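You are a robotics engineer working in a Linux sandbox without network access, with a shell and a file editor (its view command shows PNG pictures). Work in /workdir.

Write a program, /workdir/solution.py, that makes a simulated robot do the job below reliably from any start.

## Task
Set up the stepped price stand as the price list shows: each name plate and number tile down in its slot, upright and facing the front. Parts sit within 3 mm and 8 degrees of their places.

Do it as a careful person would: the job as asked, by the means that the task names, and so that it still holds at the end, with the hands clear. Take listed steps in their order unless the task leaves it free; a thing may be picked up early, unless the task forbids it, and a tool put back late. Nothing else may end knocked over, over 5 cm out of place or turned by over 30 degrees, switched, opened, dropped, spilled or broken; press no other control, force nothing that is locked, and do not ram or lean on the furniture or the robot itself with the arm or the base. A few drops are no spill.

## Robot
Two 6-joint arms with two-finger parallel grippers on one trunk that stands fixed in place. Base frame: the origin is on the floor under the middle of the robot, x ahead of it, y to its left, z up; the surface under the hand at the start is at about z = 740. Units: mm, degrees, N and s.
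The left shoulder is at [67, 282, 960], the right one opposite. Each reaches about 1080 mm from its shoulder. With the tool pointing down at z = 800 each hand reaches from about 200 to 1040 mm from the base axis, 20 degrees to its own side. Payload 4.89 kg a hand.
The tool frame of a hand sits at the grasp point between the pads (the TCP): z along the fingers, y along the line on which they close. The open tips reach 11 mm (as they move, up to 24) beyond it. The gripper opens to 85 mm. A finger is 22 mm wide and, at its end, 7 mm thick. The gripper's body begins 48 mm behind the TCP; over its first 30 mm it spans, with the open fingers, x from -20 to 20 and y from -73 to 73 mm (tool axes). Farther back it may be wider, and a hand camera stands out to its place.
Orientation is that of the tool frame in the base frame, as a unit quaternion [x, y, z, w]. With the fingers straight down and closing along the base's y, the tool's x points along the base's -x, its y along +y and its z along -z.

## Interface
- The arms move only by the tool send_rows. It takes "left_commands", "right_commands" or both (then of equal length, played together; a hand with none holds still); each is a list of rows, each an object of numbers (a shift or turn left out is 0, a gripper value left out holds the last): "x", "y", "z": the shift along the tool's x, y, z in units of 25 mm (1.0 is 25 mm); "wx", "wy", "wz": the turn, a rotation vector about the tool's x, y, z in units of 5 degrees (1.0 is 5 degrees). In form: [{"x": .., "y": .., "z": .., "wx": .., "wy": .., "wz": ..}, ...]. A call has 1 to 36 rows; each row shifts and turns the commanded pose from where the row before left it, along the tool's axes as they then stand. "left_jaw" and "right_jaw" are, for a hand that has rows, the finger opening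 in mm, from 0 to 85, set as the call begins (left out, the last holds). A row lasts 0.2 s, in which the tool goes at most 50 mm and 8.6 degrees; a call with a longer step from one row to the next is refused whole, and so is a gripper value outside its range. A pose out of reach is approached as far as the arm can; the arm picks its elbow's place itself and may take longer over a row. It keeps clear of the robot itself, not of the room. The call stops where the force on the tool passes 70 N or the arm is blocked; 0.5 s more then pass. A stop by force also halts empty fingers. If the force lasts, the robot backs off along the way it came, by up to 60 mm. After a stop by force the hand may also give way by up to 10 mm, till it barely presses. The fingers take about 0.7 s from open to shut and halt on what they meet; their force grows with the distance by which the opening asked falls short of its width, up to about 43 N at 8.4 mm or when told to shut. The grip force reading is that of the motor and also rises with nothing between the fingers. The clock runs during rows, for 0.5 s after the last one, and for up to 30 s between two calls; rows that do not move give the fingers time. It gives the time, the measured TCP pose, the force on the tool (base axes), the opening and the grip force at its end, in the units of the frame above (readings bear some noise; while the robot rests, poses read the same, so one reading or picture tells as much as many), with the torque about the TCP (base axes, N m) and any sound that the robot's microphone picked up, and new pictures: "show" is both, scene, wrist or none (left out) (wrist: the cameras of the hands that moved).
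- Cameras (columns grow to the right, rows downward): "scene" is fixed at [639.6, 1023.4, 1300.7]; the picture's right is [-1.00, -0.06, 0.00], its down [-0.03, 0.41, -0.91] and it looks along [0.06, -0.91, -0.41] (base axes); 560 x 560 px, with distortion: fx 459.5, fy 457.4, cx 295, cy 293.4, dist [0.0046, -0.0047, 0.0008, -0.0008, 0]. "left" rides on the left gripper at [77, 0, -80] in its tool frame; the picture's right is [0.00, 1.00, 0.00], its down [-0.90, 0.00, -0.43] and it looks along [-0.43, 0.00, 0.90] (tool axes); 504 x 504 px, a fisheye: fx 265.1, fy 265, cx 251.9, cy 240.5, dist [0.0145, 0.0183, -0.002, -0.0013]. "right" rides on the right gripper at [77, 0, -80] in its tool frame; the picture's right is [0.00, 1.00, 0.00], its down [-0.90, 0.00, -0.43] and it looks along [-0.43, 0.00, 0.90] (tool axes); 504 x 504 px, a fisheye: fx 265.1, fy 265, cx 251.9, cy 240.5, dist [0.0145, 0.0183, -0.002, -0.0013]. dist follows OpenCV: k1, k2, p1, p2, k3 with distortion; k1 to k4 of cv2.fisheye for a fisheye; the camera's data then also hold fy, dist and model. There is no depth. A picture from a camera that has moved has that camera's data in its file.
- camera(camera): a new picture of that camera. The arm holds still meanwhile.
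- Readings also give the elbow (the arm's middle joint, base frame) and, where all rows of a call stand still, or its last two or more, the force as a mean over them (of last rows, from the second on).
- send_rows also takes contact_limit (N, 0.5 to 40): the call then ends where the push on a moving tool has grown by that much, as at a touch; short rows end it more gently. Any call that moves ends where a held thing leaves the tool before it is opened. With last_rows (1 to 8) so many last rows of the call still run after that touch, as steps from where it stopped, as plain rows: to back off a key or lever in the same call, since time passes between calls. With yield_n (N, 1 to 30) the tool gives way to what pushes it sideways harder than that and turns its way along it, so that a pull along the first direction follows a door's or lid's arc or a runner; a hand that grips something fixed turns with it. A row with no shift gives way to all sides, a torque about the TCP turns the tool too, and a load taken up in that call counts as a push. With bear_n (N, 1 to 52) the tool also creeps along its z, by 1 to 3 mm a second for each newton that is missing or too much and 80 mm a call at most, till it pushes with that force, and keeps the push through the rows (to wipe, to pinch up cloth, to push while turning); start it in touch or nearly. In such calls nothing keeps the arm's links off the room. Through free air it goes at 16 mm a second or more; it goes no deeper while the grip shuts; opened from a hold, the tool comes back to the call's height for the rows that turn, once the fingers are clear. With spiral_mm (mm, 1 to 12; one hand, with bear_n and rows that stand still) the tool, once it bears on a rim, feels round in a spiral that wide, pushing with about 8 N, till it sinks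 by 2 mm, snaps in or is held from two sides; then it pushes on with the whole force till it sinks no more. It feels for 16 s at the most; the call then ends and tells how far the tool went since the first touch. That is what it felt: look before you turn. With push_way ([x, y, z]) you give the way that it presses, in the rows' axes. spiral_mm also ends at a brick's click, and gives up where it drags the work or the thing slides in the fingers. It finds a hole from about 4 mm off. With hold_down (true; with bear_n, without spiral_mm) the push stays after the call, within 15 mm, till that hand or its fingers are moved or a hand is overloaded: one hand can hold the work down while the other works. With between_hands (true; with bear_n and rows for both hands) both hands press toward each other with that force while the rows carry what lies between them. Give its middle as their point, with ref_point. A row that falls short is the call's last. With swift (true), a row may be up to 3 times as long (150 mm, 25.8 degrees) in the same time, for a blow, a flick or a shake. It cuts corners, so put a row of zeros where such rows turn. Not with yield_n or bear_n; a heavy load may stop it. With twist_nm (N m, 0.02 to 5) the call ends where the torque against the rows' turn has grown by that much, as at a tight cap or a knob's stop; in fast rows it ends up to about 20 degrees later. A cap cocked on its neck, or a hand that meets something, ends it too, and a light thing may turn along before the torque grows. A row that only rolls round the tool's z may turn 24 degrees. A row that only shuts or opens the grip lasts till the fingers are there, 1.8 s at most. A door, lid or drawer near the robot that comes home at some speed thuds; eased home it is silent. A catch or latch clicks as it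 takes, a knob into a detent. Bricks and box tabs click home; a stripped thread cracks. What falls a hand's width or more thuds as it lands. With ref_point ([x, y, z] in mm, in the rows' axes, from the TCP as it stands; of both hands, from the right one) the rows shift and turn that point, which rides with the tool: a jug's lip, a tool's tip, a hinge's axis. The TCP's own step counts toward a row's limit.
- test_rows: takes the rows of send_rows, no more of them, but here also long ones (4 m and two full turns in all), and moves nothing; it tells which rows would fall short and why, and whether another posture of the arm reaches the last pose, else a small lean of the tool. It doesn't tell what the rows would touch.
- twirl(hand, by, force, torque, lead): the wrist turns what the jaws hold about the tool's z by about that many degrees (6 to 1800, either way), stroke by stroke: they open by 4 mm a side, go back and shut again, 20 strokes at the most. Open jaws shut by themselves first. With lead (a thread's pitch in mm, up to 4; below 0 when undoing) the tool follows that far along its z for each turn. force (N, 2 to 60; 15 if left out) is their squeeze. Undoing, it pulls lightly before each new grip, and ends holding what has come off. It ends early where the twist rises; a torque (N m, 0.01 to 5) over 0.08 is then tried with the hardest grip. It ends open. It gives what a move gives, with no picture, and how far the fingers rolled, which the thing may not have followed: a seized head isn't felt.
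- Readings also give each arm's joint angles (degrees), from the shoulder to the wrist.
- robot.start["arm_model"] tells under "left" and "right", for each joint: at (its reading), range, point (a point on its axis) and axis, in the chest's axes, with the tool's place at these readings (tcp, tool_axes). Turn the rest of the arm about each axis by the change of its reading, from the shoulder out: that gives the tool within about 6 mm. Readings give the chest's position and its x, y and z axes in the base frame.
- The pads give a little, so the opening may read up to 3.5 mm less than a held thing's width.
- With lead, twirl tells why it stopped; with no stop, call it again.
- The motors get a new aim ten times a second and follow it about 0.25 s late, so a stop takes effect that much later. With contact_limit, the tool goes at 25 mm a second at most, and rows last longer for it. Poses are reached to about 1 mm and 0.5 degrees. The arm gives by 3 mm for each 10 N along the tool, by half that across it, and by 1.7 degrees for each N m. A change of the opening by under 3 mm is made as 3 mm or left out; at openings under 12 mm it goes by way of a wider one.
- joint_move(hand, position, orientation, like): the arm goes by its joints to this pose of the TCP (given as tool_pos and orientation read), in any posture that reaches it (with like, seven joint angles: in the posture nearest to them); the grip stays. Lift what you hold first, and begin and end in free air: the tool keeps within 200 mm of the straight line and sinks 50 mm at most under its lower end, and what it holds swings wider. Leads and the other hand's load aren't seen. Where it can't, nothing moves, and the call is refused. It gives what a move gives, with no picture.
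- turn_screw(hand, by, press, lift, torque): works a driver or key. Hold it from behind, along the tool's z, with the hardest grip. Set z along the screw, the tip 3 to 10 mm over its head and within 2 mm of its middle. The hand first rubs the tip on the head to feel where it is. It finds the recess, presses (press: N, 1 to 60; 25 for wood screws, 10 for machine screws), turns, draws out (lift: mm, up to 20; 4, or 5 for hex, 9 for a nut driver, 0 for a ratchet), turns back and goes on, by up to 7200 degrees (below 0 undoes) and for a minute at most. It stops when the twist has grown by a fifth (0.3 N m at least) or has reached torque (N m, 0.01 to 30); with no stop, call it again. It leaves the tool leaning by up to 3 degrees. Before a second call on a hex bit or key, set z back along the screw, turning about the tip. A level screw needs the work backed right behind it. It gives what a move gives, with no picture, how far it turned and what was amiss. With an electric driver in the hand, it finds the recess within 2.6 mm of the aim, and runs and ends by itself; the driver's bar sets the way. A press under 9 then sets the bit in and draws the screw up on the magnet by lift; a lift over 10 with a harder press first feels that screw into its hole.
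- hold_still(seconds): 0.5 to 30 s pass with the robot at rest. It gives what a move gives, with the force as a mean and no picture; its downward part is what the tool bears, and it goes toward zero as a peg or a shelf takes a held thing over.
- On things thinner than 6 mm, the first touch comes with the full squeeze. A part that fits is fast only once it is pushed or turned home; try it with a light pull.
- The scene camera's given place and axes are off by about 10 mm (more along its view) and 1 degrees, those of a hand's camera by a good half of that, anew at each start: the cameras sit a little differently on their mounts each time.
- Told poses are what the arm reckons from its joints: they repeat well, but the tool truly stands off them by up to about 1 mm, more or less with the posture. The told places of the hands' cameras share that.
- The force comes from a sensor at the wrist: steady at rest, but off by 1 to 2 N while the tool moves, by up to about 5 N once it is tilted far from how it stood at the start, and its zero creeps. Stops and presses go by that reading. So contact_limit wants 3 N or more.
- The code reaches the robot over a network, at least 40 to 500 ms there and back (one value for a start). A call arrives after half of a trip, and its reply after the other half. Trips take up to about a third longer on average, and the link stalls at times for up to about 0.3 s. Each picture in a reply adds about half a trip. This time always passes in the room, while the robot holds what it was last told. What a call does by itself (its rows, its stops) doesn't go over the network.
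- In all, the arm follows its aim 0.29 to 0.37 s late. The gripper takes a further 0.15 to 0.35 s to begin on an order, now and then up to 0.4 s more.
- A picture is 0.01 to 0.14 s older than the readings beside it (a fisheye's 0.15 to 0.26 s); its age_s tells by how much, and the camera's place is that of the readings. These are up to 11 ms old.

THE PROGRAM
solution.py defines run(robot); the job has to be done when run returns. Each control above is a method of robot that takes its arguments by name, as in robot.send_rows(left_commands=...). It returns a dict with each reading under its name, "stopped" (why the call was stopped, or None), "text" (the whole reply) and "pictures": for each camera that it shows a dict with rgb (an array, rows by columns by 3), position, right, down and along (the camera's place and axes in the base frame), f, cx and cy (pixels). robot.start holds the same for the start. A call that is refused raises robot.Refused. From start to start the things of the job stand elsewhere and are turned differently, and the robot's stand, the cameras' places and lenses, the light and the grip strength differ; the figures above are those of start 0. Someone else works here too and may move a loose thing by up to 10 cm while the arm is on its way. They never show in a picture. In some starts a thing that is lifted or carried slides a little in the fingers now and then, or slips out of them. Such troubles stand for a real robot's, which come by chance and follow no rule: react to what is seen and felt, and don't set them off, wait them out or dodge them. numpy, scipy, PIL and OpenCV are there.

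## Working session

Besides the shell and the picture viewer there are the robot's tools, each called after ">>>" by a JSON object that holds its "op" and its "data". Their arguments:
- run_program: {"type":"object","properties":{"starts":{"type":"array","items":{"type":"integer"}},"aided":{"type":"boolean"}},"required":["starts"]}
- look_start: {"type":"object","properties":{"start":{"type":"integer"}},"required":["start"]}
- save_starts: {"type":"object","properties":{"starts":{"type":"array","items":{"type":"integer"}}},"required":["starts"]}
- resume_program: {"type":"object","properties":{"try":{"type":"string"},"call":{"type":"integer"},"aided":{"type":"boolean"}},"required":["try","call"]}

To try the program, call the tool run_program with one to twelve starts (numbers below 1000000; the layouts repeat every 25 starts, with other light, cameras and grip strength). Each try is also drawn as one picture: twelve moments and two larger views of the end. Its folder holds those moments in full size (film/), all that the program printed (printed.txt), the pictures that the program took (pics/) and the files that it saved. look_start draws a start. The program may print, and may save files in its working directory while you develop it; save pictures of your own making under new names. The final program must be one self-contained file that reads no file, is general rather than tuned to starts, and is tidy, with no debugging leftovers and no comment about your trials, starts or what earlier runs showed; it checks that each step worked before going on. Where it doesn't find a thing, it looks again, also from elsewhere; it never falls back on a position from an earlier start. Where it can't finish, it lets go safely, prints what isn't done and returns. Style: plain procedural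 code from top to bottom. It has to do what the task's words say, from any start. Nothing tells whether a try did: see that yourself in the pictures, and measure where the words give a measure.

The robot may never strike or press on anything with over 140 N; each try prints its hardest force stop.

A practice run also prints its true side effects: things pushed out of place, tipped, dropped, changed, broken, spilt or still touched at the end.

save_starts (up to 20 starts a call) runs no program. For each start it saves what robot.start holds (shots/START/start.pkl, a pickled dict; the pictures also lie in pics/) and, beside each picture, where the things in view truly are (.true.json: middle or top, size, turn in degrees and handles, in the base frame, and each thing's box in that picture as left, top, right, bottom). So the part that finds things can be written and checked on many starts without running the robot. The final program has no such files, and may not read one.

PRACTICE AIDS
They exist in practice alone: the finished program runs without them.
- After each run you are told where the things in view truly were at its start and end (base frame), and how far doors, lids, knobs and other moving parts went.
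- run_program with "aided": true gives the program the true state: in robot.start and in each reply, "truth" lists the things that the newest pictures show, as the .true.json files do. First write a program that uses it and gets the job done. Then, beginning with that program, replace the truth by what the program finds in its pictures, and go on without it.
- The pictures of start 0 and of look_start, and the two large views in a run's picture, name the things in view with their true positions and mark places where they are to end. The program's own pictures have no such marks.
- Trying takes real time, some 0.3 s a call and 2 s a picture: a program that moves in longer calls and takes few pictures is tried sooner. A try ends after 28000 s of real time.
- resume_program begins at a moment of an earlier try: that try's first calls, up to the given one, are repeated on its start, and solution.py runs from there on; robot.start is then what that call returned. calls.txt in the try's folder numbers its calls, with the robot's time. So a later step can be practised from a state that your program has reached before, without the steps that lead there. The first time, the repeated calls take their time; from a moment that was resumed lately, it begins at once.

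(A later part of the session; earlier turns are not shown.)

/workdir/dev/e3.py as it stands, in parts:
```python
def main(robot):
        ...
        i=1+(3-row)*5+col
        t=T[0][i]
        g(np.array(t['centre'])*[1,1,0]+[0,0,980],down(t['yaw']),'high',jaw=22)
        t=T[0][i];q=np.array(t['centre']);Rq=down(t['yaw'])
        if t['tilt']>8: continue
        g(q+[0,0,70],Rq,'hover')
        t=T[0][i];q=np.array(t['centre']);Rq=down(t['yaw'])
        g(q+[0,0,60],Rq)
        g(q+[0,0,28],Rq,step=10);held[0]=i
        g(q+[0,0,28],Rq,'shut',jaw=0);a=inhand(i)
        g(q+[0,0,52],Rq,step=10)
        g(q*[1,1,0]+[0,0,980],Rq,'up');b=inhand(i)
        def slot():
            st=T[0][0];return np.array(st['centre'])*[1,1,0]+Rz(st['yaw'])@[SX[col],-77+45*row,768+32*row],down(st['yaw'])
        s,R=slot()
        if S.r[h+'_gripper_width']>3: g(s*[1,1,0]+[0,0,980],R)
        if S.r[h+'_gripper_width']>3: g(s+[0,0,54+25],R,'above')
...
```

>>> {"op": "run_program", "data": {"starts": [1,6,17,21,24,26], "aided": true}}

```text
start 1: the program ran to its end; ended at 359 s after 199 calls; force stops 0; side effects: none; picture: runs/006_start1/film.png
truly, at the start (base frame, mm): stepped price stand middle [572.0, 506.0, 809.0], turned -82.0 degrees; kilo name plate middle [402.0, 758.0, 772.0], turned -87.0 degrees; number six tile middle [590.0, 293.0, 772.0], turned -87.0 degrees; number four tile middle [505.0, 183.0, 772.0], turned -87.0 degrees; number nine tile middle [598.0, 134.0, 772.0], turned -87.0 degrees; number zero tile middle [411.0, 285.0, 772.0], turned -87.0 degrees; takeaway name plate middle [574.0, 903.0, 772.0], turned -87.0 degrees; number one tile middle [418.0, 126.0, 772.0], turned -87.0 degrees; number nine tile middle [600.0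, 81.0, 772.0], turned -87.0 degrees; number five tile middle [508.0, 130.0, 772.0], turned -87.0 degrees; number zero tile middle [413.0, 232.0, 772.0], turned -87.0 degrees; burger name plate middle [492.0, 764.0, 772.0], turned -87.0 degrees; number one tile middle [420.0, 73.0, 772.0], turned -87.0 degrees; number three tile middle [503.0, 236.0, 772.0], turned -87.0 degrees; number eight tile middle [595.0, 187.0, 772.0], turned -87.0 degrees; number zero tile middle [415.0, 179.0, 772.0], turned -87.0 degrees
truly, at the end (base frame, mm): stepped price stand middle [572.0, 506.0, 809.0], turned -82.0 degrees; kilo name plate middle [617.0, 598.0, 874.0], turned -82.0 degrees; number six tile middle [630.0, 509.0, 874.0], turned -82.0 degrees; number four tile middle [635.0, 473.0, 874.0], turned -82.0 degrees; number nine tile middle [642.0, 425.0, 874.0], turned -82.0 degrees; number zero tile middle [647.0, 390.0, 874.0], turned -82.0 degrees; takeaway name plate middle [573.0, 591.0, 842.0], turned -82.0 degrees; number one tile middle [585.0, 503.0, 842.0], turned -82.0 degrees; number nine tile middle [591.0, 467.0, 842.0], turned -82.0 degrees; number five tile middle [597.0, 419.0, 842.0], turned -82.0 degrees; number zero tile middle [602.0, 384.0, 842.0], turned -82.0 degrees; burger name plate middle [528.0, 585.0, 810.0], turned -82.0 degrees; number one tile middle [540.0, 496.0, 810.0], turned -82.0 degrees; number three tile middle [546.0, 461.0, 810.0], turned -82.0 degrees; number eight tile middle [552.0, 413.0, 810.0], turned -82.0 degrees; number zero tile middle [557.0, 377.0, 810.0], turned -82.0 degrees
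t touch: [-0.8, 0.0, -14.1]', 'stopped in row 3 (left hand): it sank and bears again, or is held from two sides; the commanded pose is now the measured one'] [ -0.4   0.5 -15.9]
12 99.6 ([0.3, 0.8, 28.8], 1, 5.9) ([0.2, 0.3, 28.2], 0, 5.9) ([0.6, 0.4, 28.4], 0, 5.9) [ 0.4  0.7 -2. ] end [-1.1 -0.1 10. ] 0
13 121.5 ([0.1, 0.1, 28.3], 0, 5.9) ([0.6, 0.1, 28.1], 0, 5.9) ([0.7, 0.4, 29.0], 0, 5.9) [  0.3   0.5 -16.6] end [-0.1  0.5 10. ] 0
14 145.1 ([0.0, 0.9, 28.4], 1, 5.9) ([0.2, -0.0, 28.4], 0, 5.9) ([0.5, 0.1, 28.4], 0, 5.9) [ -0.3   0.7 -16.2] end [-0.8  0.1 10. ] 0
15 167.5 ([0.2, 0.4, 28.0], 0, 5.9) ([0.4, 0.8, 28.1], 0, 5.9) ([-0.0, 0.2, 28.2], 0, 5.9) [ -0.3   0.6 -16. ] end [-0.8 -0.3 10. ] 0
  spiral stopped in row 3 (left hand): it sank and bears again, or is held from two sides; the commanded pose is now the measured one ['time: 193.9', 'the left tool went since the first touch: [-0.3, 1.7, 0.1]', 'stopped in row 3 (left hand): it sank and bears again, or is held from two sides; the commanded pose is now the measured one'] [ -0.4   1.9 -15.6]
7 197.2 ([-0.1, 0.2, 28.0], 0, 5.9) ([-0.4, 0.8, 27.6], 0, 5.9) ([0.6, -0.2, 27.7], 0, 5.9) [ 0.6  0.5 -2.6] end [-0.6  0.6 10. ] 0
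8 220.6 ([0.5, 0.8, 27.8], 0, 5.9) ([0.4, 0.4, 28.0], 0, 5.9) ([1.4, 0.0, 27.6], 0, 5.9) [  0.4   0.1 -16.1] end [ 0.4  0.3 10. ] 0
  spiral stopped in row 3 (left hand): it sank and bears again, or is held from two sides; the commanded pose is now the measured one ['time: 244.8', 'the left tool went since the first touch: [0.0, 0.0, -14.1]', 'stopped in row 3 (left hand): it sank and bears again, or is held from two sides; the commanded pose is now the measured one'] [  0.5   0.5 -16. ]
9 248.2 ([-0.1, 0.3, 28.2], 0, 5.9) ([0.1, 0.7, 28.1], 0, 5.9) ([0.1, -0.1, 27.9], 0, 5.9) [ 0.4  0.3 -2. ] end [ 0.7 -0.2 10. ] 0
10 270.4 ([-0.5, 0.5, 27.7], 0, 5.9) ([-0.5, -0.1, 27.4], 0, 5.9) ([-0.3, 0.1, 27.8], 1, 5.9) [ -0.4  -0.1 -16. ] end [-0.3  0.5 10. ] 0
2 290.9 ([-0.1, 0.3, 28.1], 0, 5.9) ([0.3, -0.0, 27.8], 0, 5.9) ([0.3, 0.4, 28.2], 0, 5.9) [ -0.    0.1 -16. ] end [-0.2  0.4 10. ] 0
3 314.8 ([-0.2, 0.3, 27.6], 0, 5.9) ([-0.0, 0.4, 27.7], 0, 5.9) ([0.3, 0.4, 27.4], 0, 5.9) [  0.4   0.5 -15.9] end [-0.2  0.  10. ] 0
4 337.1 ([-0.2, 0.7, 28.4], 0, 5.9) ([0.2, 0.4, 28.6], 0, 5.9) ([-0.7, -0.3, 27.9], 0, 5.9) [ -0.1  -0.1 -15.6] end [ 0.1 -0.4 10. ] 0
5 358.6 ([-0.5, -0.0, 27.6], 0, 5.9) ([-0.1, 0.2, 28.0], 0, 5.9) ([-0.5, 0.0, 27.6], 0, 5.9) [  0.3   0.3 -15.8] end [ 0.1  0.2 10. ] 0

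start 6: the program ran to its end; ended at 330 s after 197 calls; force stops 0; side effects: none; picture: runs/006_start6/film.png
truly, at the start (base frame, mm): stepped price stand middle [453.0, 567.0, 809.0], turned -90.0 degrees; kilo name plate middle [349.0, 806.0, 772.0], turned -90.0 degrees; number six tile middle [547.0, 322.0, 772.0], turned -92.0 degrees; number four tile middle [454.0, 220.0, 772.0], turned -92.0 degrees; number nine tile middle [542.0, 164.0, 772.0], turned -92.0 degrees; number zero tile middle [367.0, 329.0, 772.0], turned -92.0 degrees; takeaway name plate middle [529.0, 940.0, 772.0], turned -90.0 degrees; number one tile middle [362.0, 170.0, 772.0], turned -92.0 degrees; number nine tile middle [540.0, 111.0, 772.0], turned -92.0 degrees; number five tile middle [452.0, 167.0, 772.0], turned -92.0 degrees; number zero tile middle [366.0, 276.0, 772.0], turned -92.0 degrees; burger name plate middle [439.0, 806.0, 772.0], turned -90.0 degrees; number one tile middle [360.0, 117.0, 772.0], turned -92.0 degrees; number three tile middle [456.0, 273.0, 772.0], turned -92.0 degrees; number eight tile middle [544.0, 217.0, 772.0], turned -92.0 degrees; number zero tile middle [364.0, 223.0, 772.0], turned -92.0 degrees
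truly, at the end (base frame, mm): stepped price stand middle [453.0, 567.0, 809.0], turned -90.0 degrees; kilo name plate middle [511.0, 651.0, 874.0], turned -90.0 degrees; number six tile middle [511.0, 561.0, 874.0], turned -90.0 degrees; number four tile middle [511.0, 525.0, 874.0], turned -90.0 degrees; number nine tile middle [511.0, 478.0, 874.0], turned -90.0 degrees; number zero tile middle [511.0, 441.0, 874.0], turned -90.0 degrees; takeaway name plate middle [466.0, 652.0, 842.0], turned -90.0 degrees; number one tile middle [466.0, 562.0, 842.0], turned -90.0 degrees; number nine tile middle [466.0, 526.0, 842.0], turned -90.0 degrees; number five tile middle [466.0, 477.0, 842.0], turned -90.0 degrees; number zero tile middle [466.0, 441.0, 842.0], turned -90.0 degrees; burger name plate middle [421.0, 651.0, 810.0], turned -90.0 degrees; number one tile middle [421.0, 562.0, 810.0], turned -90.0 degrees; number three tile middle [421.0, 526.0, 810.0], turned -90.0 degrees; number eight tile middle [422.0, 478.0, 810.0], turned -90.0 degrees; number zero tile middle [421.0, 441.0, 810.0], turned -90.0 degrees
11 24.3 ([-0.1, -1.0, 28.4], 0, 5.9) ([-0.1, -0.3, 33.9], 0, 5.9) ([0.3, -1.1, 33.8], 0, 5.9) [ -0.3   0.1 -16.1] end [ 0.  -0.5 10. ] 0
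6 44.3 ([1.2, -1.1, 28.6], 0, 5.9) ([1.5, -0.4, 28.6], 0, 5.9) ([1.5, 0.1, 28.7], 0, 5.9) [ -0.6   0.4 -16. ] end [ 0.   0.5 10. ] 0
1 65.0 ([-0.4, -0.2, 28.3], 0, 5.9) ([-0.4, 0.1, 28.7], 1, 5.9) ([-0.1, -0.4, 28.1], 1, 5.9) [ -0.4   0.1 -15.7] end [ 0.  -0.5 10. ] 0
12 88.3 ([-0.5, -0.4, 28.1], 0, 5.9) ([-0.5, -0.1, 28.0], 0, 5.9) ([-0.4, -0.0, 31.4], 0, 5.9) [ -0.1  -0.3 -16.5] end [ 0.   0.5 10. ] 0
13 109.8 ([-0.0, -0.1, 28.1], 0, 5.9) ([0.4, -0.2, 28.6], 0, 5.9) ([-0.1, -0.5, 31.9], 0, 5.9) [ -0.2   0.4 -15.7] end [ 0.   0.5 10. ] 0
14 130.3 ([0.3, -0.2, 28.3], 0, 5.9) ([-0.5, 0.2, 28.3], 0, 5.9) ([-0.7, 0.1, 28.8], 0, 5.9) [  0.6   0.2 -16.4] end [ 1.   0.5 10. ] 0
15 150.9 ([0.9, -0.1, 28.4], 0, 5.9) ([0.6, 0.1, 27.9], 1, 5.9) ([1.0, -0.4, 28.6], 1, 5.9) [  0.1   0.5 -16.4] end [ 1.  -0.5 10. ] 0
7 171.8 ([-0.0, 0.1, 28.5], 0, 5.9) ([-0.1, 0.2, 28.5], 0, 5.9) ([0.0, -0.3, 28.4], 0, 5.9) [  0.2   0.5 -16.2] end [ 0.   0.5 10. ] 0
8 193.0 ([-0.5, -0.1, 28.0], 0, 5.9) ([0.6, -0.2, 27.4], 0, 5.9) ([-0.3, -0.5, 28.5], 0, 5.9) [  0.1   0.1 -16.7] end [ 0.   0.5 10. ] 1
9 213.8 ([0.4, -0.5, 28.1], 0, 5.9) ([0.8, -0.3, 28.0], 0, 5.9) ([-0.0, -0.5, 28.3], 0, 5.9) [ -0.3   0.3 -16.1] end [ 0.  -0.5 10. ] 0
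10 232.7 ([0.2, 0.3, 28.4], 0, 5.9) ([0.4, -0.5, 28.6], 0, 5.9) ([1.1, 0.1, 28.9], 1, 5.9) [  0.    0.4 -16.3] end [ 0.  -0.5 10. ] 0
  spiral None ['time: 266.8', 'the left tool went since the first touch: [-0.8, -0.1, -0.2]'] [ -0.8  -0.1 -16.2]
2 270.0 ([-0.3, -0.5, 27.9], 0, 5.9) ([0.3, 0.2, 28.0], 0, 5.9) ([-0.3, -0.2, 27.9], 0, 5.9) [ 0.1  0.1 -2. ] end [ 0.  -0.5 10. ] 0
3 290.3 ([0.6, -0.3, 27.5], 0, 5.9) ([0.8, -0.2, 27.6], 0, 5.9) ([1.0, 0.2, 27.3], 0, 5.9) [  0.3   0.6 -15.9] end [ 0.  -0.5 10. ] 0
4 311.0 ([-0.7, -0.1, 28.5], 0, 5.9) ([-0.0, 0.3, 28.7], 0, 5.9) ([-0.4, -0.3, 27.8], 0, 5.9) [  0.1   0.5 -15.7] end [ 0.   0.5 10. ] 0
5 330.1 ([0.4, 0.1, 28.3], 0, 5.9) ([0.5, -0.1, 28.1], 0, 5.9) ([0.7, -0.2, 28.5], 0, 5.9) [ -0.1   0.5 -16.2] end [ 0.  -0.5 10. ] 0

start 17: the program ran to its end; ended at 353 s after 197 calls; force stops 0; side effects: none; picture: runs/006_start17/film.png
truly, at the start (base frame, mm): stepped price stand middle [528.0, 559.0, 809.0], turned -94.0 degrees; kilo name plate middle [325.0, 832.0, 772.0], turned -92.0 degrees; number six tile middle [511.0, 343.0, 772.0], turned -85.0 degrees; number four tile middle [430.0, 230.0, 772.0], turned -85.0 degrees; number nine tile middle [524.0, 185.0, 772.0], turned -85.0 degrees; number zero tile middle [331.0, 328.0, 772.0], turned -85.0 degrees; takeaway name plate middle [510.0, 959.0, 772.0], turned -92.0 degrees; number one tile middle [345.0, 169.0, 772.0], turned -85.0 degrees; number nine tile middle [529.0, 132.0, 772.0], turned -85.0 degrees; number five tile middle [435.0, 177.0, 772.0], turned -85.0 degrees; number zero tile middle [336.0, 275.0, 772.0], turned -85.0 degrees; burger name plate middle [415.0, 828.0, 772.0], turned -92.0 degrees; number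 one tile middle [349.0, 116.0, 772.0], turned -85.0 degrees; number three tile middle [425.0, 283.0, 772.0], turned -85.0 degrees; number eight tile middle [520.0, 237.0, 772.0], turned -85.0 degrees; number zero tile middle [340.0, 222.0, 772.0], turned -85.0 degrees
truly, at the end (base frame, mm): stepped price stand middle [528.0, 559.0, 809.0], turned -94.0 degrees; kilo name plate middle [592.0, 639.0, 874.0], turned -94.0 degrees; number six tile middle [585.0, 550.0, 874.0], turned -94.0 degrees; number four tile middle [582.0, 514.0, 874.0], turned -94.0 degrees; number nine tile middle [579.0, 466.0, 874.0], turned -94.0 degrees; number zero tile middle [577.0, 430.0, 874.0], turned -94.0 degrees; takeaway name plate middle [547.0, 642.0, 842.0], turned -94.0 degrees; number one tile middle [541.0, 553.0, 842.0], turned -94.0 degrees; number nine tile middle [538.0, 517.0, 842.0], turned -94.0 degrees; number five tile middle [534.0, 469.0, 842.0], turned -94.0 degrees; number zero tile middle [532.0, 434.0, 842.0], turned -94.0 degrees; burger name plate middle [502.0, 646.0, 810.0], turned -94.0 degrees; number one tile middle [496.0, 557.0, 810.0], turned -94.0 degrees; number three tile middle [493.0, 520.0, 810.0], turned -94.0 degrees; number eight tile middle [490.0, 472.0, 810.0], turned -94.0 degrees; number zero tile middle [487.0, 436.0, 810.0], turned -94.0 degrees
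11 26.8 ([-0.2, -0.1, 27.7], 0, 6.1) ([-0.8, 0.1, 28.2], 0, 6.1) ([-0.1, -0.0, 27.6], 0, 6.1) [  0.1  -0.3 -15.8] end [ 0.   0.5 10. ] 0
6 49.4 ([-0.3, 0.3, 28.2], 0, 6.1) ([-0.1, 0.4, 27.8], 0, 6.1) ([0.5, 1.0, 27.9], 0, 6.1) [  0.4  -0.2 -15.7] end [ 0.1 -0.4 10. ] 0
1 72.0 ([-0.7, 0.1, 28.6], 0, 6.1) ([-0.7, -0.1, 29.2], 0, 6.1) ([-1.3, 0.4, 28.5], 0, 6.1) [  0.5   0.  -15.7] end [ 0.2 -0.2 10. ] 0
12 97.2 ([-0.4, 0.1, 28.4], 0, 6.1) ([-1.0, -0.6, 28.8], 0, 6.1) ([-0.4, -0.3, 28.3], 0, 6.1) [  0.4   0.5 -15.9] end [ 0.3  1.3 10. ] 0
13 120.1 ([0.8, -0.5, 28.1], 0, 6.1) ([1.4, -0.4, 28.2], 0, 6.1) ([0.5, -0.1, 28.3], 0, 6.1) [ -0.2   1.  -16.2] end [-0.2  0.2 10. ] 0
14 142.8 ([-1.3, -0.2, 27.8], 0, 6.1) ([-1.3, 0.2, 28.1], 0, 6.1) ([-1.3, 0.8, 28.1], 0, 6.1) [  0.5   0.2 -16.1] end [ 0.2  0.  10. ] 0
15 166.2 ([-0.6, -0.2, 26.6], 0, 6.1) ([-0.7, -0.3, 27.4], 0, 6.1) ([-0.6, 0.5, 26.9], 0, 6.1) [ -0.3  -0.1 -15.8] end [-0.3 -0.  10. ] 0
7 189.7 ([-0.8, -0.1, 28.3], 0, 6.1) ([-1.3, -0.8, 28.6], 0, 6.1) ([-0.5, -0.3, 28.2], 0, 6.1) [  0.6  -0.3 -15.9] end [ 0.4  0.4 10. ] 0
8 213.4 ([0.1, -0.6, 28.0], 0, 6.1) ([-0.6, 0.2, 28.4], 0, 6.1) ([-0.1, 0.1, 28.5], 0, 6.1) [  0.    0.  -16.5] end [-0.1  0.3 10. ] 0
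9 236.3 ([-0.5, -0.0, 28.0], 0, 6.1) ([-0.1, -0.1, 28.5], 0, 6.1) ([-0.5, -0.1, 28.1], 0, 6.1) [  0.2  -0.1 -16.1] end [-0.7  0.2 10. ] 0
  spiral stopped in row 3 (left hand): it sank and bears again, or is held from two sides; the commanded pose is now the measured one ['time: 261.8', 'the left tool went since the first touch: [-0.8, 1.6, 0.1]', 'stopped in row 3 (left hand): it sank and bears again, or is held from two sides; the commanded pose is now the measured one'] [ -0.3   1.6 -15.3]
10 265.0 ([-0.1, 0.0, 27.4], 0, 6.1) ([0.5, -0.3, 27.7], 0, 6.1) ([0.1, 0.2, 26.9], 0, 6.1) [ 0.9  0.5 -1.9] end [-0.2  1.1 10. ] 0
2 285.8 ([0.3, 0.1, 28.2], 0, 6.1) ([-0.2, -0.1, 28.1], 0, 6.1) ([0.6, -0.0, 28.4], 0, 6.1) [  0.    0.3 -16.5] end [-0.5  0.5 10. ] 0
3 308.4 ([0.3, -0.0, 27.6], 0, 6.1) ([0.6, -0.3, 27.7], 0, 6.1) ([0.5, -0.2, 27.1], 1, 6.1) [ -0.4   0.2 -15.6] end [-1.   0.4 10. ] 0
4 330.7 ([0.0, 0.4, 28.3], 0, 6.1) ([0.8, -0.2, 28.1], 0, 6.1) ([1.1, 0.2, 28.3], 0, 6.1) [ -0.3   0.3 -16.1] end [-0.6  0.3 10. ] 0
5 353.1 ([-0.2, -0.3, 28.2], 0, 6.1) ([0.2, 0.1, 27.9], 0, 6.1) ([0.2, 0.4, 28.4], 0, 6.1) [ -0.1  -0.2 -16.3] end [-0.1  0.2 10. ] 0

start 21: the program ran to its end; ended at 336 s after 196 calls; force stops 0; side effects: none; picture: runs/006_start21/film.png
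truly, at the start (base frame, mm): stepped price stand middle [517.0, 533.0, 809.0], turned -90.0 degrees; kilo name plate middle [356.0, 800.0, 772.0], turned -86.0 degrees; number six tile middle [519.0, 324.0, 772.0], turned -90.0 degrees; number four tile middle [429.0, 219.0, 772.0], turned -90.0 degrees; number nine tile middle [519.0, 165.0, 772.0], turned -90.0 degrees; number zero tile middle [339.0, 325.0, 772.0], turned -90.0 degrees; takeaway name plate middle [525.0, 948.0, 772.0], turned -86.0 degrees; number one tile middle [339.0, 166.0, 772.0], turned -90.0 degrees; number nine tile middle [519.0, 112.0, 772.0], turned -90.0 degrees; number five tile middle [429.0, 166.0, 772.0], turned -90.0 degrees; number zero tile middle [339.0, 272.0, 772.0], turned -90.0 degrees; burger name plate middle [446.0, 807.0, 772.0], turned -86.0 degrees; number one tile middle [339.0, 113.0, 772.0], turned -90.0 degrees; number three tile middle [429.0, 272.0, 772.0], turned -90.0 degrees; number eight tile middle [519.0, 218.0, 772.0], turned -90.0 degrees; number zero tile middle [339.0, 219.0, 772.0], turned -90.0 degrees
truly, at the end (base frame, mm): stepped price stand middle [517.0, 533.0, 809.0], turned -90.0 degrees; kilo name plate middle [574.0, 618.0, 874.0], turned -90.0 degrees; number six tile middle [574.0, 528.0, 874.0], turned -90.0 degrees; number four tile middle [575.0, 492.0, 874.0], turned -90.0 degrees; number nine tile middle [575.0, 445.0, 874.0], turned -90.0 degrees; number zero tile middle [575.0, 409.0, 874.0], turned -90.0 degrees; takeaway name plate middle [529.0, 618.0, 842.0], turned -90.0 degrees; number one tile middle [529.0, 529.0, 842.0], turned -90.0 degrees; number nine tile middle [530.0, 492.0, 842.0], turned -90.0 degrees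; number five tile middle [530.0, 444.0, 842.0], turned -89.0 degrees; number zero tile middle [530.0, 408.0, 842.0], turned -90.0 degrees; burger name plate middle [485.0, 618.0, 810.0], turned -90.0 degrees; number one tile middle [485.0, 528.0, 810.0], turned -90.0 degrees; number three tile middle [485.0, 491.0, 810.0], turned -90.0 degrees; number eight tile middle [485.0, 443.0, 810.0], turned -90.0 degrees; number zero tile middle [485.0, 408.0, 810.0], turned -90.0 degrees
11 26.8 ([0.1, 0.4, 28.1], 0, 6.0) ([0.1, 1.2, 28.6], 0, 6.0) ([-0.3, 0.6, 28.0], 0, 6.0) [ -0.1   0.5 -16. ] end [ 0.   0.5 10. ] 0
6 49.1 ([0.1, 1.0, 27.7], 1, 6.0) ([0.1, 1.0, 27.1], 1, 6.0) ([1.3, 0.7, 28.1], 1, 6.0) [  0.   -0.4 -15.7] end [-1.   0.5 10. ] 0
1 71.8 ([-0.2, 0.8, 28.1], 0, 6.0) ([0.1, 1.3, 27.9], 0, 6.0) ([-1.0, 0.9, 28.6], 0, 6.0) [ -0.1  -0.4 -16.4] end [-1.   0.5 10. ] 0
12 96.0 ([-0.5, -0.0, 27.4], 1, 6.0) ([-0.7, -0.2, 27.4], 0, 6.0) ([0.0, 0.3, 27.1], 0, 6.0) [  0.4   0.  -15.6] end [ 0.   0.5 10. ] 0
13 117.7 ([-0.1, 0.0, 27.6], 0, 6.0) ([0.4, 0.3, 27.9], 0, 6.0) ([0.1, 0.4, 30.4], 1, 6.0) [  0.3   0.1 -16.6] end [ 0.  -0.5 10. ] 0
14 139.5 ([0.2, 0.3, 28.1], 1, 6.0) ([-0.1, -0.4, 28.0], 0, 6.0) ([0.3, 0.3, 28.1], 0, 6.0) [  0.4   0.4 -16. ] end [ 0.  -0.5 10. ] 0
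15 161.0 ([-0.1, -0.1, 28.0], 0, 6.0) ([1.5, 0.3, 43.6], 2, 6.0) ([1.0, 0.0, 43.3], 2, 6.0) [  0.1   0.2 -16.1] end [ 0.   0.5 10. ] 0
7 183.1 ([-0.6, 0.4, 27.7], 0, 6.0) ([0.0, -0.2, 27.7], 0, 6.0) ([-1.0, 0.1, 30.3], 1, 6.0) [  0.1   0.5 -16.4] end [-1.   1.5 10. ] 0
8 207.9 ([0.5, -0.1, 28.4], 0, 6.0) ([-0.2, -0.4, 29.0], 1, 6.0) ([0.6, 0.8, 28.3], 0, 6.0) [  0.2   0.3 -15.9] end [ 0.   0.5 10. ] 1
9 230.2 ([0.0, -0.3, 28.2], 0, 6.0) ([0.6, 0.3, 28.6], 0, 6.0) ([0.1, -0.1, 28.0], 0, 6.0) [  0.5   0.8 -16.1] end [ 0.   0.5 10. ] 0
10 251.7 ([-0.1, -0.2, 28.2], 0, 6.0) ([0.1, -0.3, 28.7], 0, 6.0) ([-0.4, 0.5, 27.6], 0, 6.0) [  0.6   0.3 -15.8] end [ 0.   0.5 10. ] 0
2 271.6 ([-0.3, 0.1, 28.4], 0, 6.0) ([0.0, 0.0, 28.4], 0, 6.0) ([0.1, 0.7, 28.4], 0, 6.0) [ -0.2  -0.1 -16.1] end [-1.   0.5 10. ] 0
3 293.4 ([0.1, -0.2, 27.7], 0, 6.0) ([-0.1, 0.1, 27.9], 0, 6.0) ([0.5, 0.8, 27.3], 0, 6.0) [  0.2   0.5 -15.7] end [ 0.   0.5 10. ] 0
4 315.0 ([-0.4, 0.2, 28.0], 0, 6.0) ([-0.8, 0.4, 28.6], 0, 6.0) ([-0.7, 0.2, 28.1], 0, 6.0) [  0.4   0.3 -15.7] end [ 0.   1.5 10. ] 0
5 336.2 ([-0.5, 0.3, 28.4], 0, 6.0) ([0.1, 0.4, 28.3], 0, 6.0) ([-1.2, 0.5, 27.9], 0, 6.0) [  0.5   0.  -15.8] end [ 0.   1.5 10. ] 0

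start 24: the program ran to its end; ended at 348 s after 196 calls; force stops 0; side effects: none; picture: runs/006_start24/film.png
truly, at the start (base frame, mm): stepped price stand middle [461.0, 550.0, 809.0], turned -94.0 degrees; kilo name plate middle [357.0, 823.0, 772.0], turned -96.0 degrees; number six tile middle [528.0, 342.0, 772.0], turned -88.0 degrees; number four tile middle [441.0, 234.0, 772.0], turned -88.0 degrees; number nine tile middle [532.0, 183.0, 772.0], turned -88.0 degrees; number zero tile middle [348.0, 337.0, 772.0], turned -88.0 degrees; takeaway name plate middle [549.0, 938.0, 772.0], turned -96.0 degrees; number one tile middle [353.0, 178.0, 772.0], turned -88.0 degrees; number nine tile middle [534.0, 130.0, 772.0], turned -88.0 degrees; number five tile middle [443.0, 181.0, 772.0], turned -88.0 degrees; number zero tile middle [350.0, 284.0, 772.0], turned -88.0 degrees; burger name plate middle [446.0, 814.0, 772.0], turned -96.0 degrees; number one tile middle [354.0, 125.0, 772.0], turned -88.0 degrees; number three tile middle [440.0, 287.0, 772.0], turned -88.0 degrees; number eight tile middle [531.0, 236.0, 772.0], turned -88.0 degrees; number zero tile middle [351.0, 231.0, 772.0], turned -88.0 degrees
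truly, at the end (base frame, mm): stepped price stand middle [461.0, 550.0, 809.0], turned -94.0 degrees; kilo name plate middle [525.0, 630.0, 874.0], turned -94.0 degrees; number six tile middle [519.0, 541.0, 874.0], turned -94.0 degrees; number four tile middle [516.0, 505.0, 874.0], turned -94.0 degrees; number nine tile middle [513.0, 457.0, 874.0], turned -94.0 degrees; number zero tile middle [510.0, 421.0, 874.0], turned -94.0 degrees; takeaway name plate middle [480.0, 634.0, 842.0], turned -94.0 degrees; number one tile middle [474.0, 544.0, 842.0], turned -94.0 degrees; number nine tile middle [472.0, 508.0, 842.0], turned -94.0 degrees; number five tile middle [468.0, 460.0, 842.0], turned -94.0 degrees; number zero tile middle [465.0, 425.0, 842.0], turned -94.0 degrees; burger name plate middle [436.0, 638.0, 810.0], turned -94.0 degrees; number one tile middle [429.0, 547.0, 810.0], turned -94.0 degrees; number three tile middle [426.0, 511.0, 810.0], turned -94.0 degrees; number eight tile middle [423.0, 463.0, 810.0], turned -94.0 degrees; number zero tile middle [420.0, 427.0, 810.0], turned -94.0 degrees
11 27.3 ([-0.7, -0.8, 27.7], 0, 6.1) ([-0.6, -0.6, 28.1], 0, 6.1) ([-0.9, -0.4, 27.8], 0, 6.1) [  0.2   0.5 -16. ] end [ 1.   1.5 10. ] 0
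6 50.1 ([0.5, -0.3, 27.5], 0, 6.1) ([-0.3, -0.1, 27.9], 1, 6.1) ([-0.3, -0.2, 27.6], 1, 6.1) [  0.1   0.1 -15.9] end [ 0.1  0.6 10. ] 0
1 74.3 ([-0.9, -0.2, 28.2], 0, 6.1) ([-0.0, -0.2, 27.9], 0, 6.1) ([-0.3, -0.3, 28.1], 0, 6.1) [  0.7   0.4 -15.9] end [ 0.2 -0.2 10. ] 0
12 99.5 ([0.2, 0.2, 27.4], 0, 6.1) ([-0.2, -0.2, 27.9], 0, 6.1) ([-0.2, 0.3, 27.0], 0, 6.1) [  0.    0.3 -15.7] end [ 0.3  0.3 10. ] 0
13 122.2 ([-0.2, 0.2, 27.7], 0, 6.1) ([0.6, 0.1, 27.5], 0, 6.1) ([-0.2, 0.0, 27.6], 0, 6.1) [  0.    0.3 -15.7] end [-0.2  0.2 10. ] 0
14 145.1 ([-0.0, -0.2, 28.5], 1, 6.1) ([0.1, 0.3, 28.1], 0, 6.1) ([-0.4, -0.0, 29.1], 1, 6.1) [  0.4   0.3 -16.6] end [ 0.2  0.  10. ] 0
15 167.9 ([-0.2, 0.2, 28.6], 0, 6.1) ([0.3, -0.1, 29.0], 0, 6.1) ([-0.5, -0.5, 29.1], 0, 6.1) [  0.2   0.1 -16.6] end [ 0.7 -0.  10. ] 0
7 191.3 ([-0.1, -0.2, 27.9], 0, 6.1) ([-0.3, 0.0, 27.8], 0, 6.1) ([-0.5, -0.6, 27.5], 0, 6.1) [  0.5  -0.1 -15.8] end [ 0.4  0.4 10. ] 1
8 215.3 ([0.2, 0.5, 28.1], 0, 6.1) ([-0.1, 0.2, 28.1], 0, 6.1) ([0.5, 0.3, 28.0], 0, 6.1) [  0.7   0.6 -16. ] end [ 0.9  0.3 10. ] 0
9 238.2 ([-0.0, 0.1, 28.3], 1, 6.1) ([0.2, 0.5, 28.3], 0, 6.1) ([-0.2, 0.2, 28.5], 0, 6.1) [ -0.    0.4 -16.4] end [ 0.3  0.2 10. ] 0
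10 260.1 ([-0.4, 0.5, 27.9], 0, 6.1) ([-1.1, 0.4, 28.2], 0, 6.1) ([-0.5, 0.4, 27.5], 0, 6.1) [ -0.    0.2 -15.4] end [-0.2  1.1 10. ] 0
2 281.1 ([0.2, -0.1, 28.0], 0, 6.1) ([0.1, 0.6, 28.2], 0, 6.1) ([0.8, -0.0, 27.7], 0, 6.1) [  0.    0.2 -15.8] end [ 0.5  0.5 10. ] 0
3 303.6 ([0.3, -0.2, 28.2], 0, 6.1) ([0.4, 0.3, 28.1], 0, 6.1) ([0.4, -0.5, 28.0], 0, 6.1) [  0.1   0.8 -15.8] end [ 0.   0.4 10. ] 0
4 326.3 ([-0.1, 0.1, 27.9], 0, 6.1) ([0.3, -0.2, 28.1], 0, 6.1) ([0.1, 0.3, 27.7], 0, 6.1) [ -0.    0.2 -15.9] end [ 0.4  0.3 10. ] 0
5 347.8 ([-0.1, -0.2, 28.4], 0, 6.1) ([-0.6, 0.3, 28.3], 0, 6.1) ([0.1, 0.2, 28.3], 0, 6.1) [ -0.3   0.  -16.1] end [-0.1  0.2 10. ] 0

start 26: the program ran to its end; ended at 336 s after 198 calls; force stops 0; side effects: none; picture: runs/006_start26/film.png
truly, at the start (base frame, mm): stepped price stand middle [572.0, 506.0, 809.0], turned -82.0 degrees; kilo name plate middle [402.0, 758.0, 772.0], turned -87.0 degrees; number six tile middle [590.0, 293.0, 772.0], turned -87.0 degrees; number four tile middle [505.0, 183.0, 772.0], turned -87.0 degrees; number nine tile middle [598.0, 134.0, 772.0], turned -87.0 degrees; number zero tile middle [411.0, 285.0, 772.0], turned -87.0 degrees; takeaway name plate middle [574.0, 903.0, 772.0], turned -87.0 degrees; number one tile middle [418.0, 126.0, 772.0], turned -87.0 degrees; number nine tile middle [600.0, 81.0, 772.0], turned -87.0 degrees; number five tile middle [508.0, 130.0, 772.0], turned -87.0 degrees; number zero tile middle [413.0, 232.0, 772.0], turned -87.0 degrees; burger name plate middle [492.0, 764.0, 772.0], turned -87.0 degrees; number one tile middle [420.0, 73.0, 772.0], turned -87.0 degrees; number three tile middle [503.0, 236.0, 772.0], turned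 -87.0 degrees; number eight tile middle [595.0, 187.0, 772.0], turned -87.0 degrees; number zero tile middle [415.0, 179.0, 772.0], turned -87.0 degrees
truly, at the end (base frame, mm): stepped price stand middle [572.0, 506.0, 809.0], turned -82.0 degrees; kilo name plate middle [618.0, 598.0, 874.0], turned -82.0 degrees; number six tile middle [630.0, 509.0, 874.0], turned -82.0 degrees; number four tile middle [635.0, 473.0, 874.0], turned -82.0 degrees; number nine tile middle [642.0, 425.0, 874.0], turned -82.0 degrees; number zero tile middle [647.0, 390.0, 874.0], turned -82.0 degrees; takeaway name plate middle [573.0, 592.0, 842.0], turned -82.0 degrees; number one tile middle [586.0, 503.0, 842.0], turned -82.0 degrees; number nine tile middle [591.0, 467.0, 842.0], turned -82.0 degrees; number five tile middle [597.0, 419.0, 842.0], turned -82.0 degrees; number zero tile middle [602.0, 383.0, 842.0], turned -82.0 degrees; burger name plate middle [529.0, 585.0, 810.0], turned -82.0 degrees; number one tile middle [541.0, 496.0, 810.0], turned -82.0 degrees; number three tile middle [546.0, 460.0, 810.0], turned -82.0 degrees; number eight tile middle [553.0, 413.0, 810.0], turned -82.0 degrees; number zero tile middle [557.0, 377.0, 810.0], turned -82.0 degrees
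8] end [-0.1  0.5 10. ] 0
1 68.1 ([0.1, 0.0, 27.8], 0, 6.0) ([-0.0, 0.1, 27.5], 0, 6.0) ([-0.6, -0.4, 27.3], 0, 6.0) [  0.3  -0.1 -15.9] end [ 0.3  0.3 10. ] 0
12 92.0 ([-0.1, 0.3, 28.0], 0, 6.0) ([0.2, -0.3, 28.3], 0, 6.0) ([-0.3, -0.2, 28.6], 0, 6.0) [  0.3   0.2 -16.5] end [-0.1 -0.1 10. ] 0
13 113.2 ([0.2, -0.2, 27.7], 0, 6.0) ([-0.0, -0.6, 28.0], 0, 6.0) ([-0.1, -0.5, 27.9], 0, 6.0) [  0.2  -0.3 -16.4] end [-0.1 -0.5 10. ] 0
14 134.8 ([-0.3, 0.4, 28.2], 0, 6.0) ([0.1, -0.2, 27.7], 0, 6.0) ([-0.3, 0.2, 28.0], 0, 6.0) [  0.1   0.2 -15.6] end [ 0.2  0.1 10. ] 0
15 156.3 ([0.2, 0.3, 27.7], 0, 6.0) ([0.3, -0.4, 28.1], 0, 6.0) ([0.4, -0.2, 28.2], 0, 6.0) [ -0.5   0.4 -16.4] end [-0.8 -0.3 10. ] 0
7 178.5 ([-0.4, 0.2, 28.0], 0, 6.0) ([-0.9, -0.4, 27.9], 0, 6.0) ([-0.3, -0.3, 27.7], 1, 6.0) [  0.2   0.  -16. ] end [ 0.4  0.6 10. ] 0
8 202.6 ([0.1, -0.5, 28.5], 0, 6.0) ([-0.1, 0.6, 28.6], 0, 6.0) ([0.3, 0.2, 28.2], 0, 6.0) [ -0.1  -0.1 -15.8] end [ 0.4  0.3 10. ] 0
  spiral stopped in row 3 (left hand): it sank and bears again, or is held from two sides; the commanded pose is now the measured one ['time: 224.6', 'the left tool went since the first touch: [-0.4, 0.2, -14.2]', 'stopped in row 3 (left hand): it sank and bears again, or is held from two sides; the commanded pose is now the measured one'] [ -0.    0.8 -15.8]
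9 227.8 ([0.4, 0.0, 27.7], 0, 6.0) ([1.0, 0.2, 27.7], 0, 6.0) ([0.8, 0.0, 27.6], 0, 6.0) [ 0.4  0.3 -1.7] end [-0.3 -0.2 10. ] 0
10 249.0 ([-0.1, 0.0, 27.7], 0, 6.0) ([-0.2, 0.4, 27.6], 0, 6.0) ([0.2, -0.1, 27.5], 0, 6.0) [ -0.1   0.2 -15.9] end [-0.3 -0.5 10. ] 0
  spiral stopped in row 3 (left hand): it sank and bears again, or is held from two sides; the commanded pose is now the measured one ['time: 268.8', 'the left tool went since the first touch: [-0.6, 0.0, -14.1]', 'stopped in row 3 (left hand): it sank and bears again, or is held from two sides; the commanded pose is now the measured one'] [ -0.    0.4 -16.1]
2 271.7 ([0.1, -0.7, 27.9], 0, 6.0) ([0.3, 0.2, 27.8], 0, 6.0) ([0.3, 0.2, 28.1], 0, 6.0) [ 0.5  0.2 -2.1] end [-0.2  0.4 10. ] 0
3 293.3 ([-0.8, -0.0, 28.4], 0, 6.0) ([-0.6, 0.4, 28.4], 0, 6.0) ([-0.3, 0.4, 27.9], 0, 6.0) [  0.2  -0.1 -15.5] end [-0.2  0.  10. ] 0
4 314.8 ([0.1, 0.5, 27.3], 0, 6.0) ([0.7, 0.1, 27.7], 0, 6.0) ([0.9, -0.3, 27.3], 0, 6.0) [ -0.1   0.2 -15.8] end [ 0.1 -0.4 10. ] 0
5 335.4 ([-0.2, 0.3, 27.4], 0, 6.0) ([-0.0, -0.5, 27.1], 0, 6.0) ([-0.3, 0.1, 27.7], 1, 6.0) [  0.2   0.2 -16.3] end [ 0.1  0.2 10. ] 0
```

```bash
cd /workdir; sed -i 's/^LOG=\[\]/LOG=[]\nimport builtins\n_f=open("log.txt","w")\ndef print(*a): builtins.print(*a,file=_f,flush=True)/' dev/base.py; sed -i 's/q+\[0,0,28\]/q+[0,0,19]/g' dev/e3.py; cat dev/base.py dev/e3.py > solution.py; du -sh runs; df -h . | tail -1
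```

```text
651M	runs
/dev/vda        252G  2.1G   80G   3% /
```

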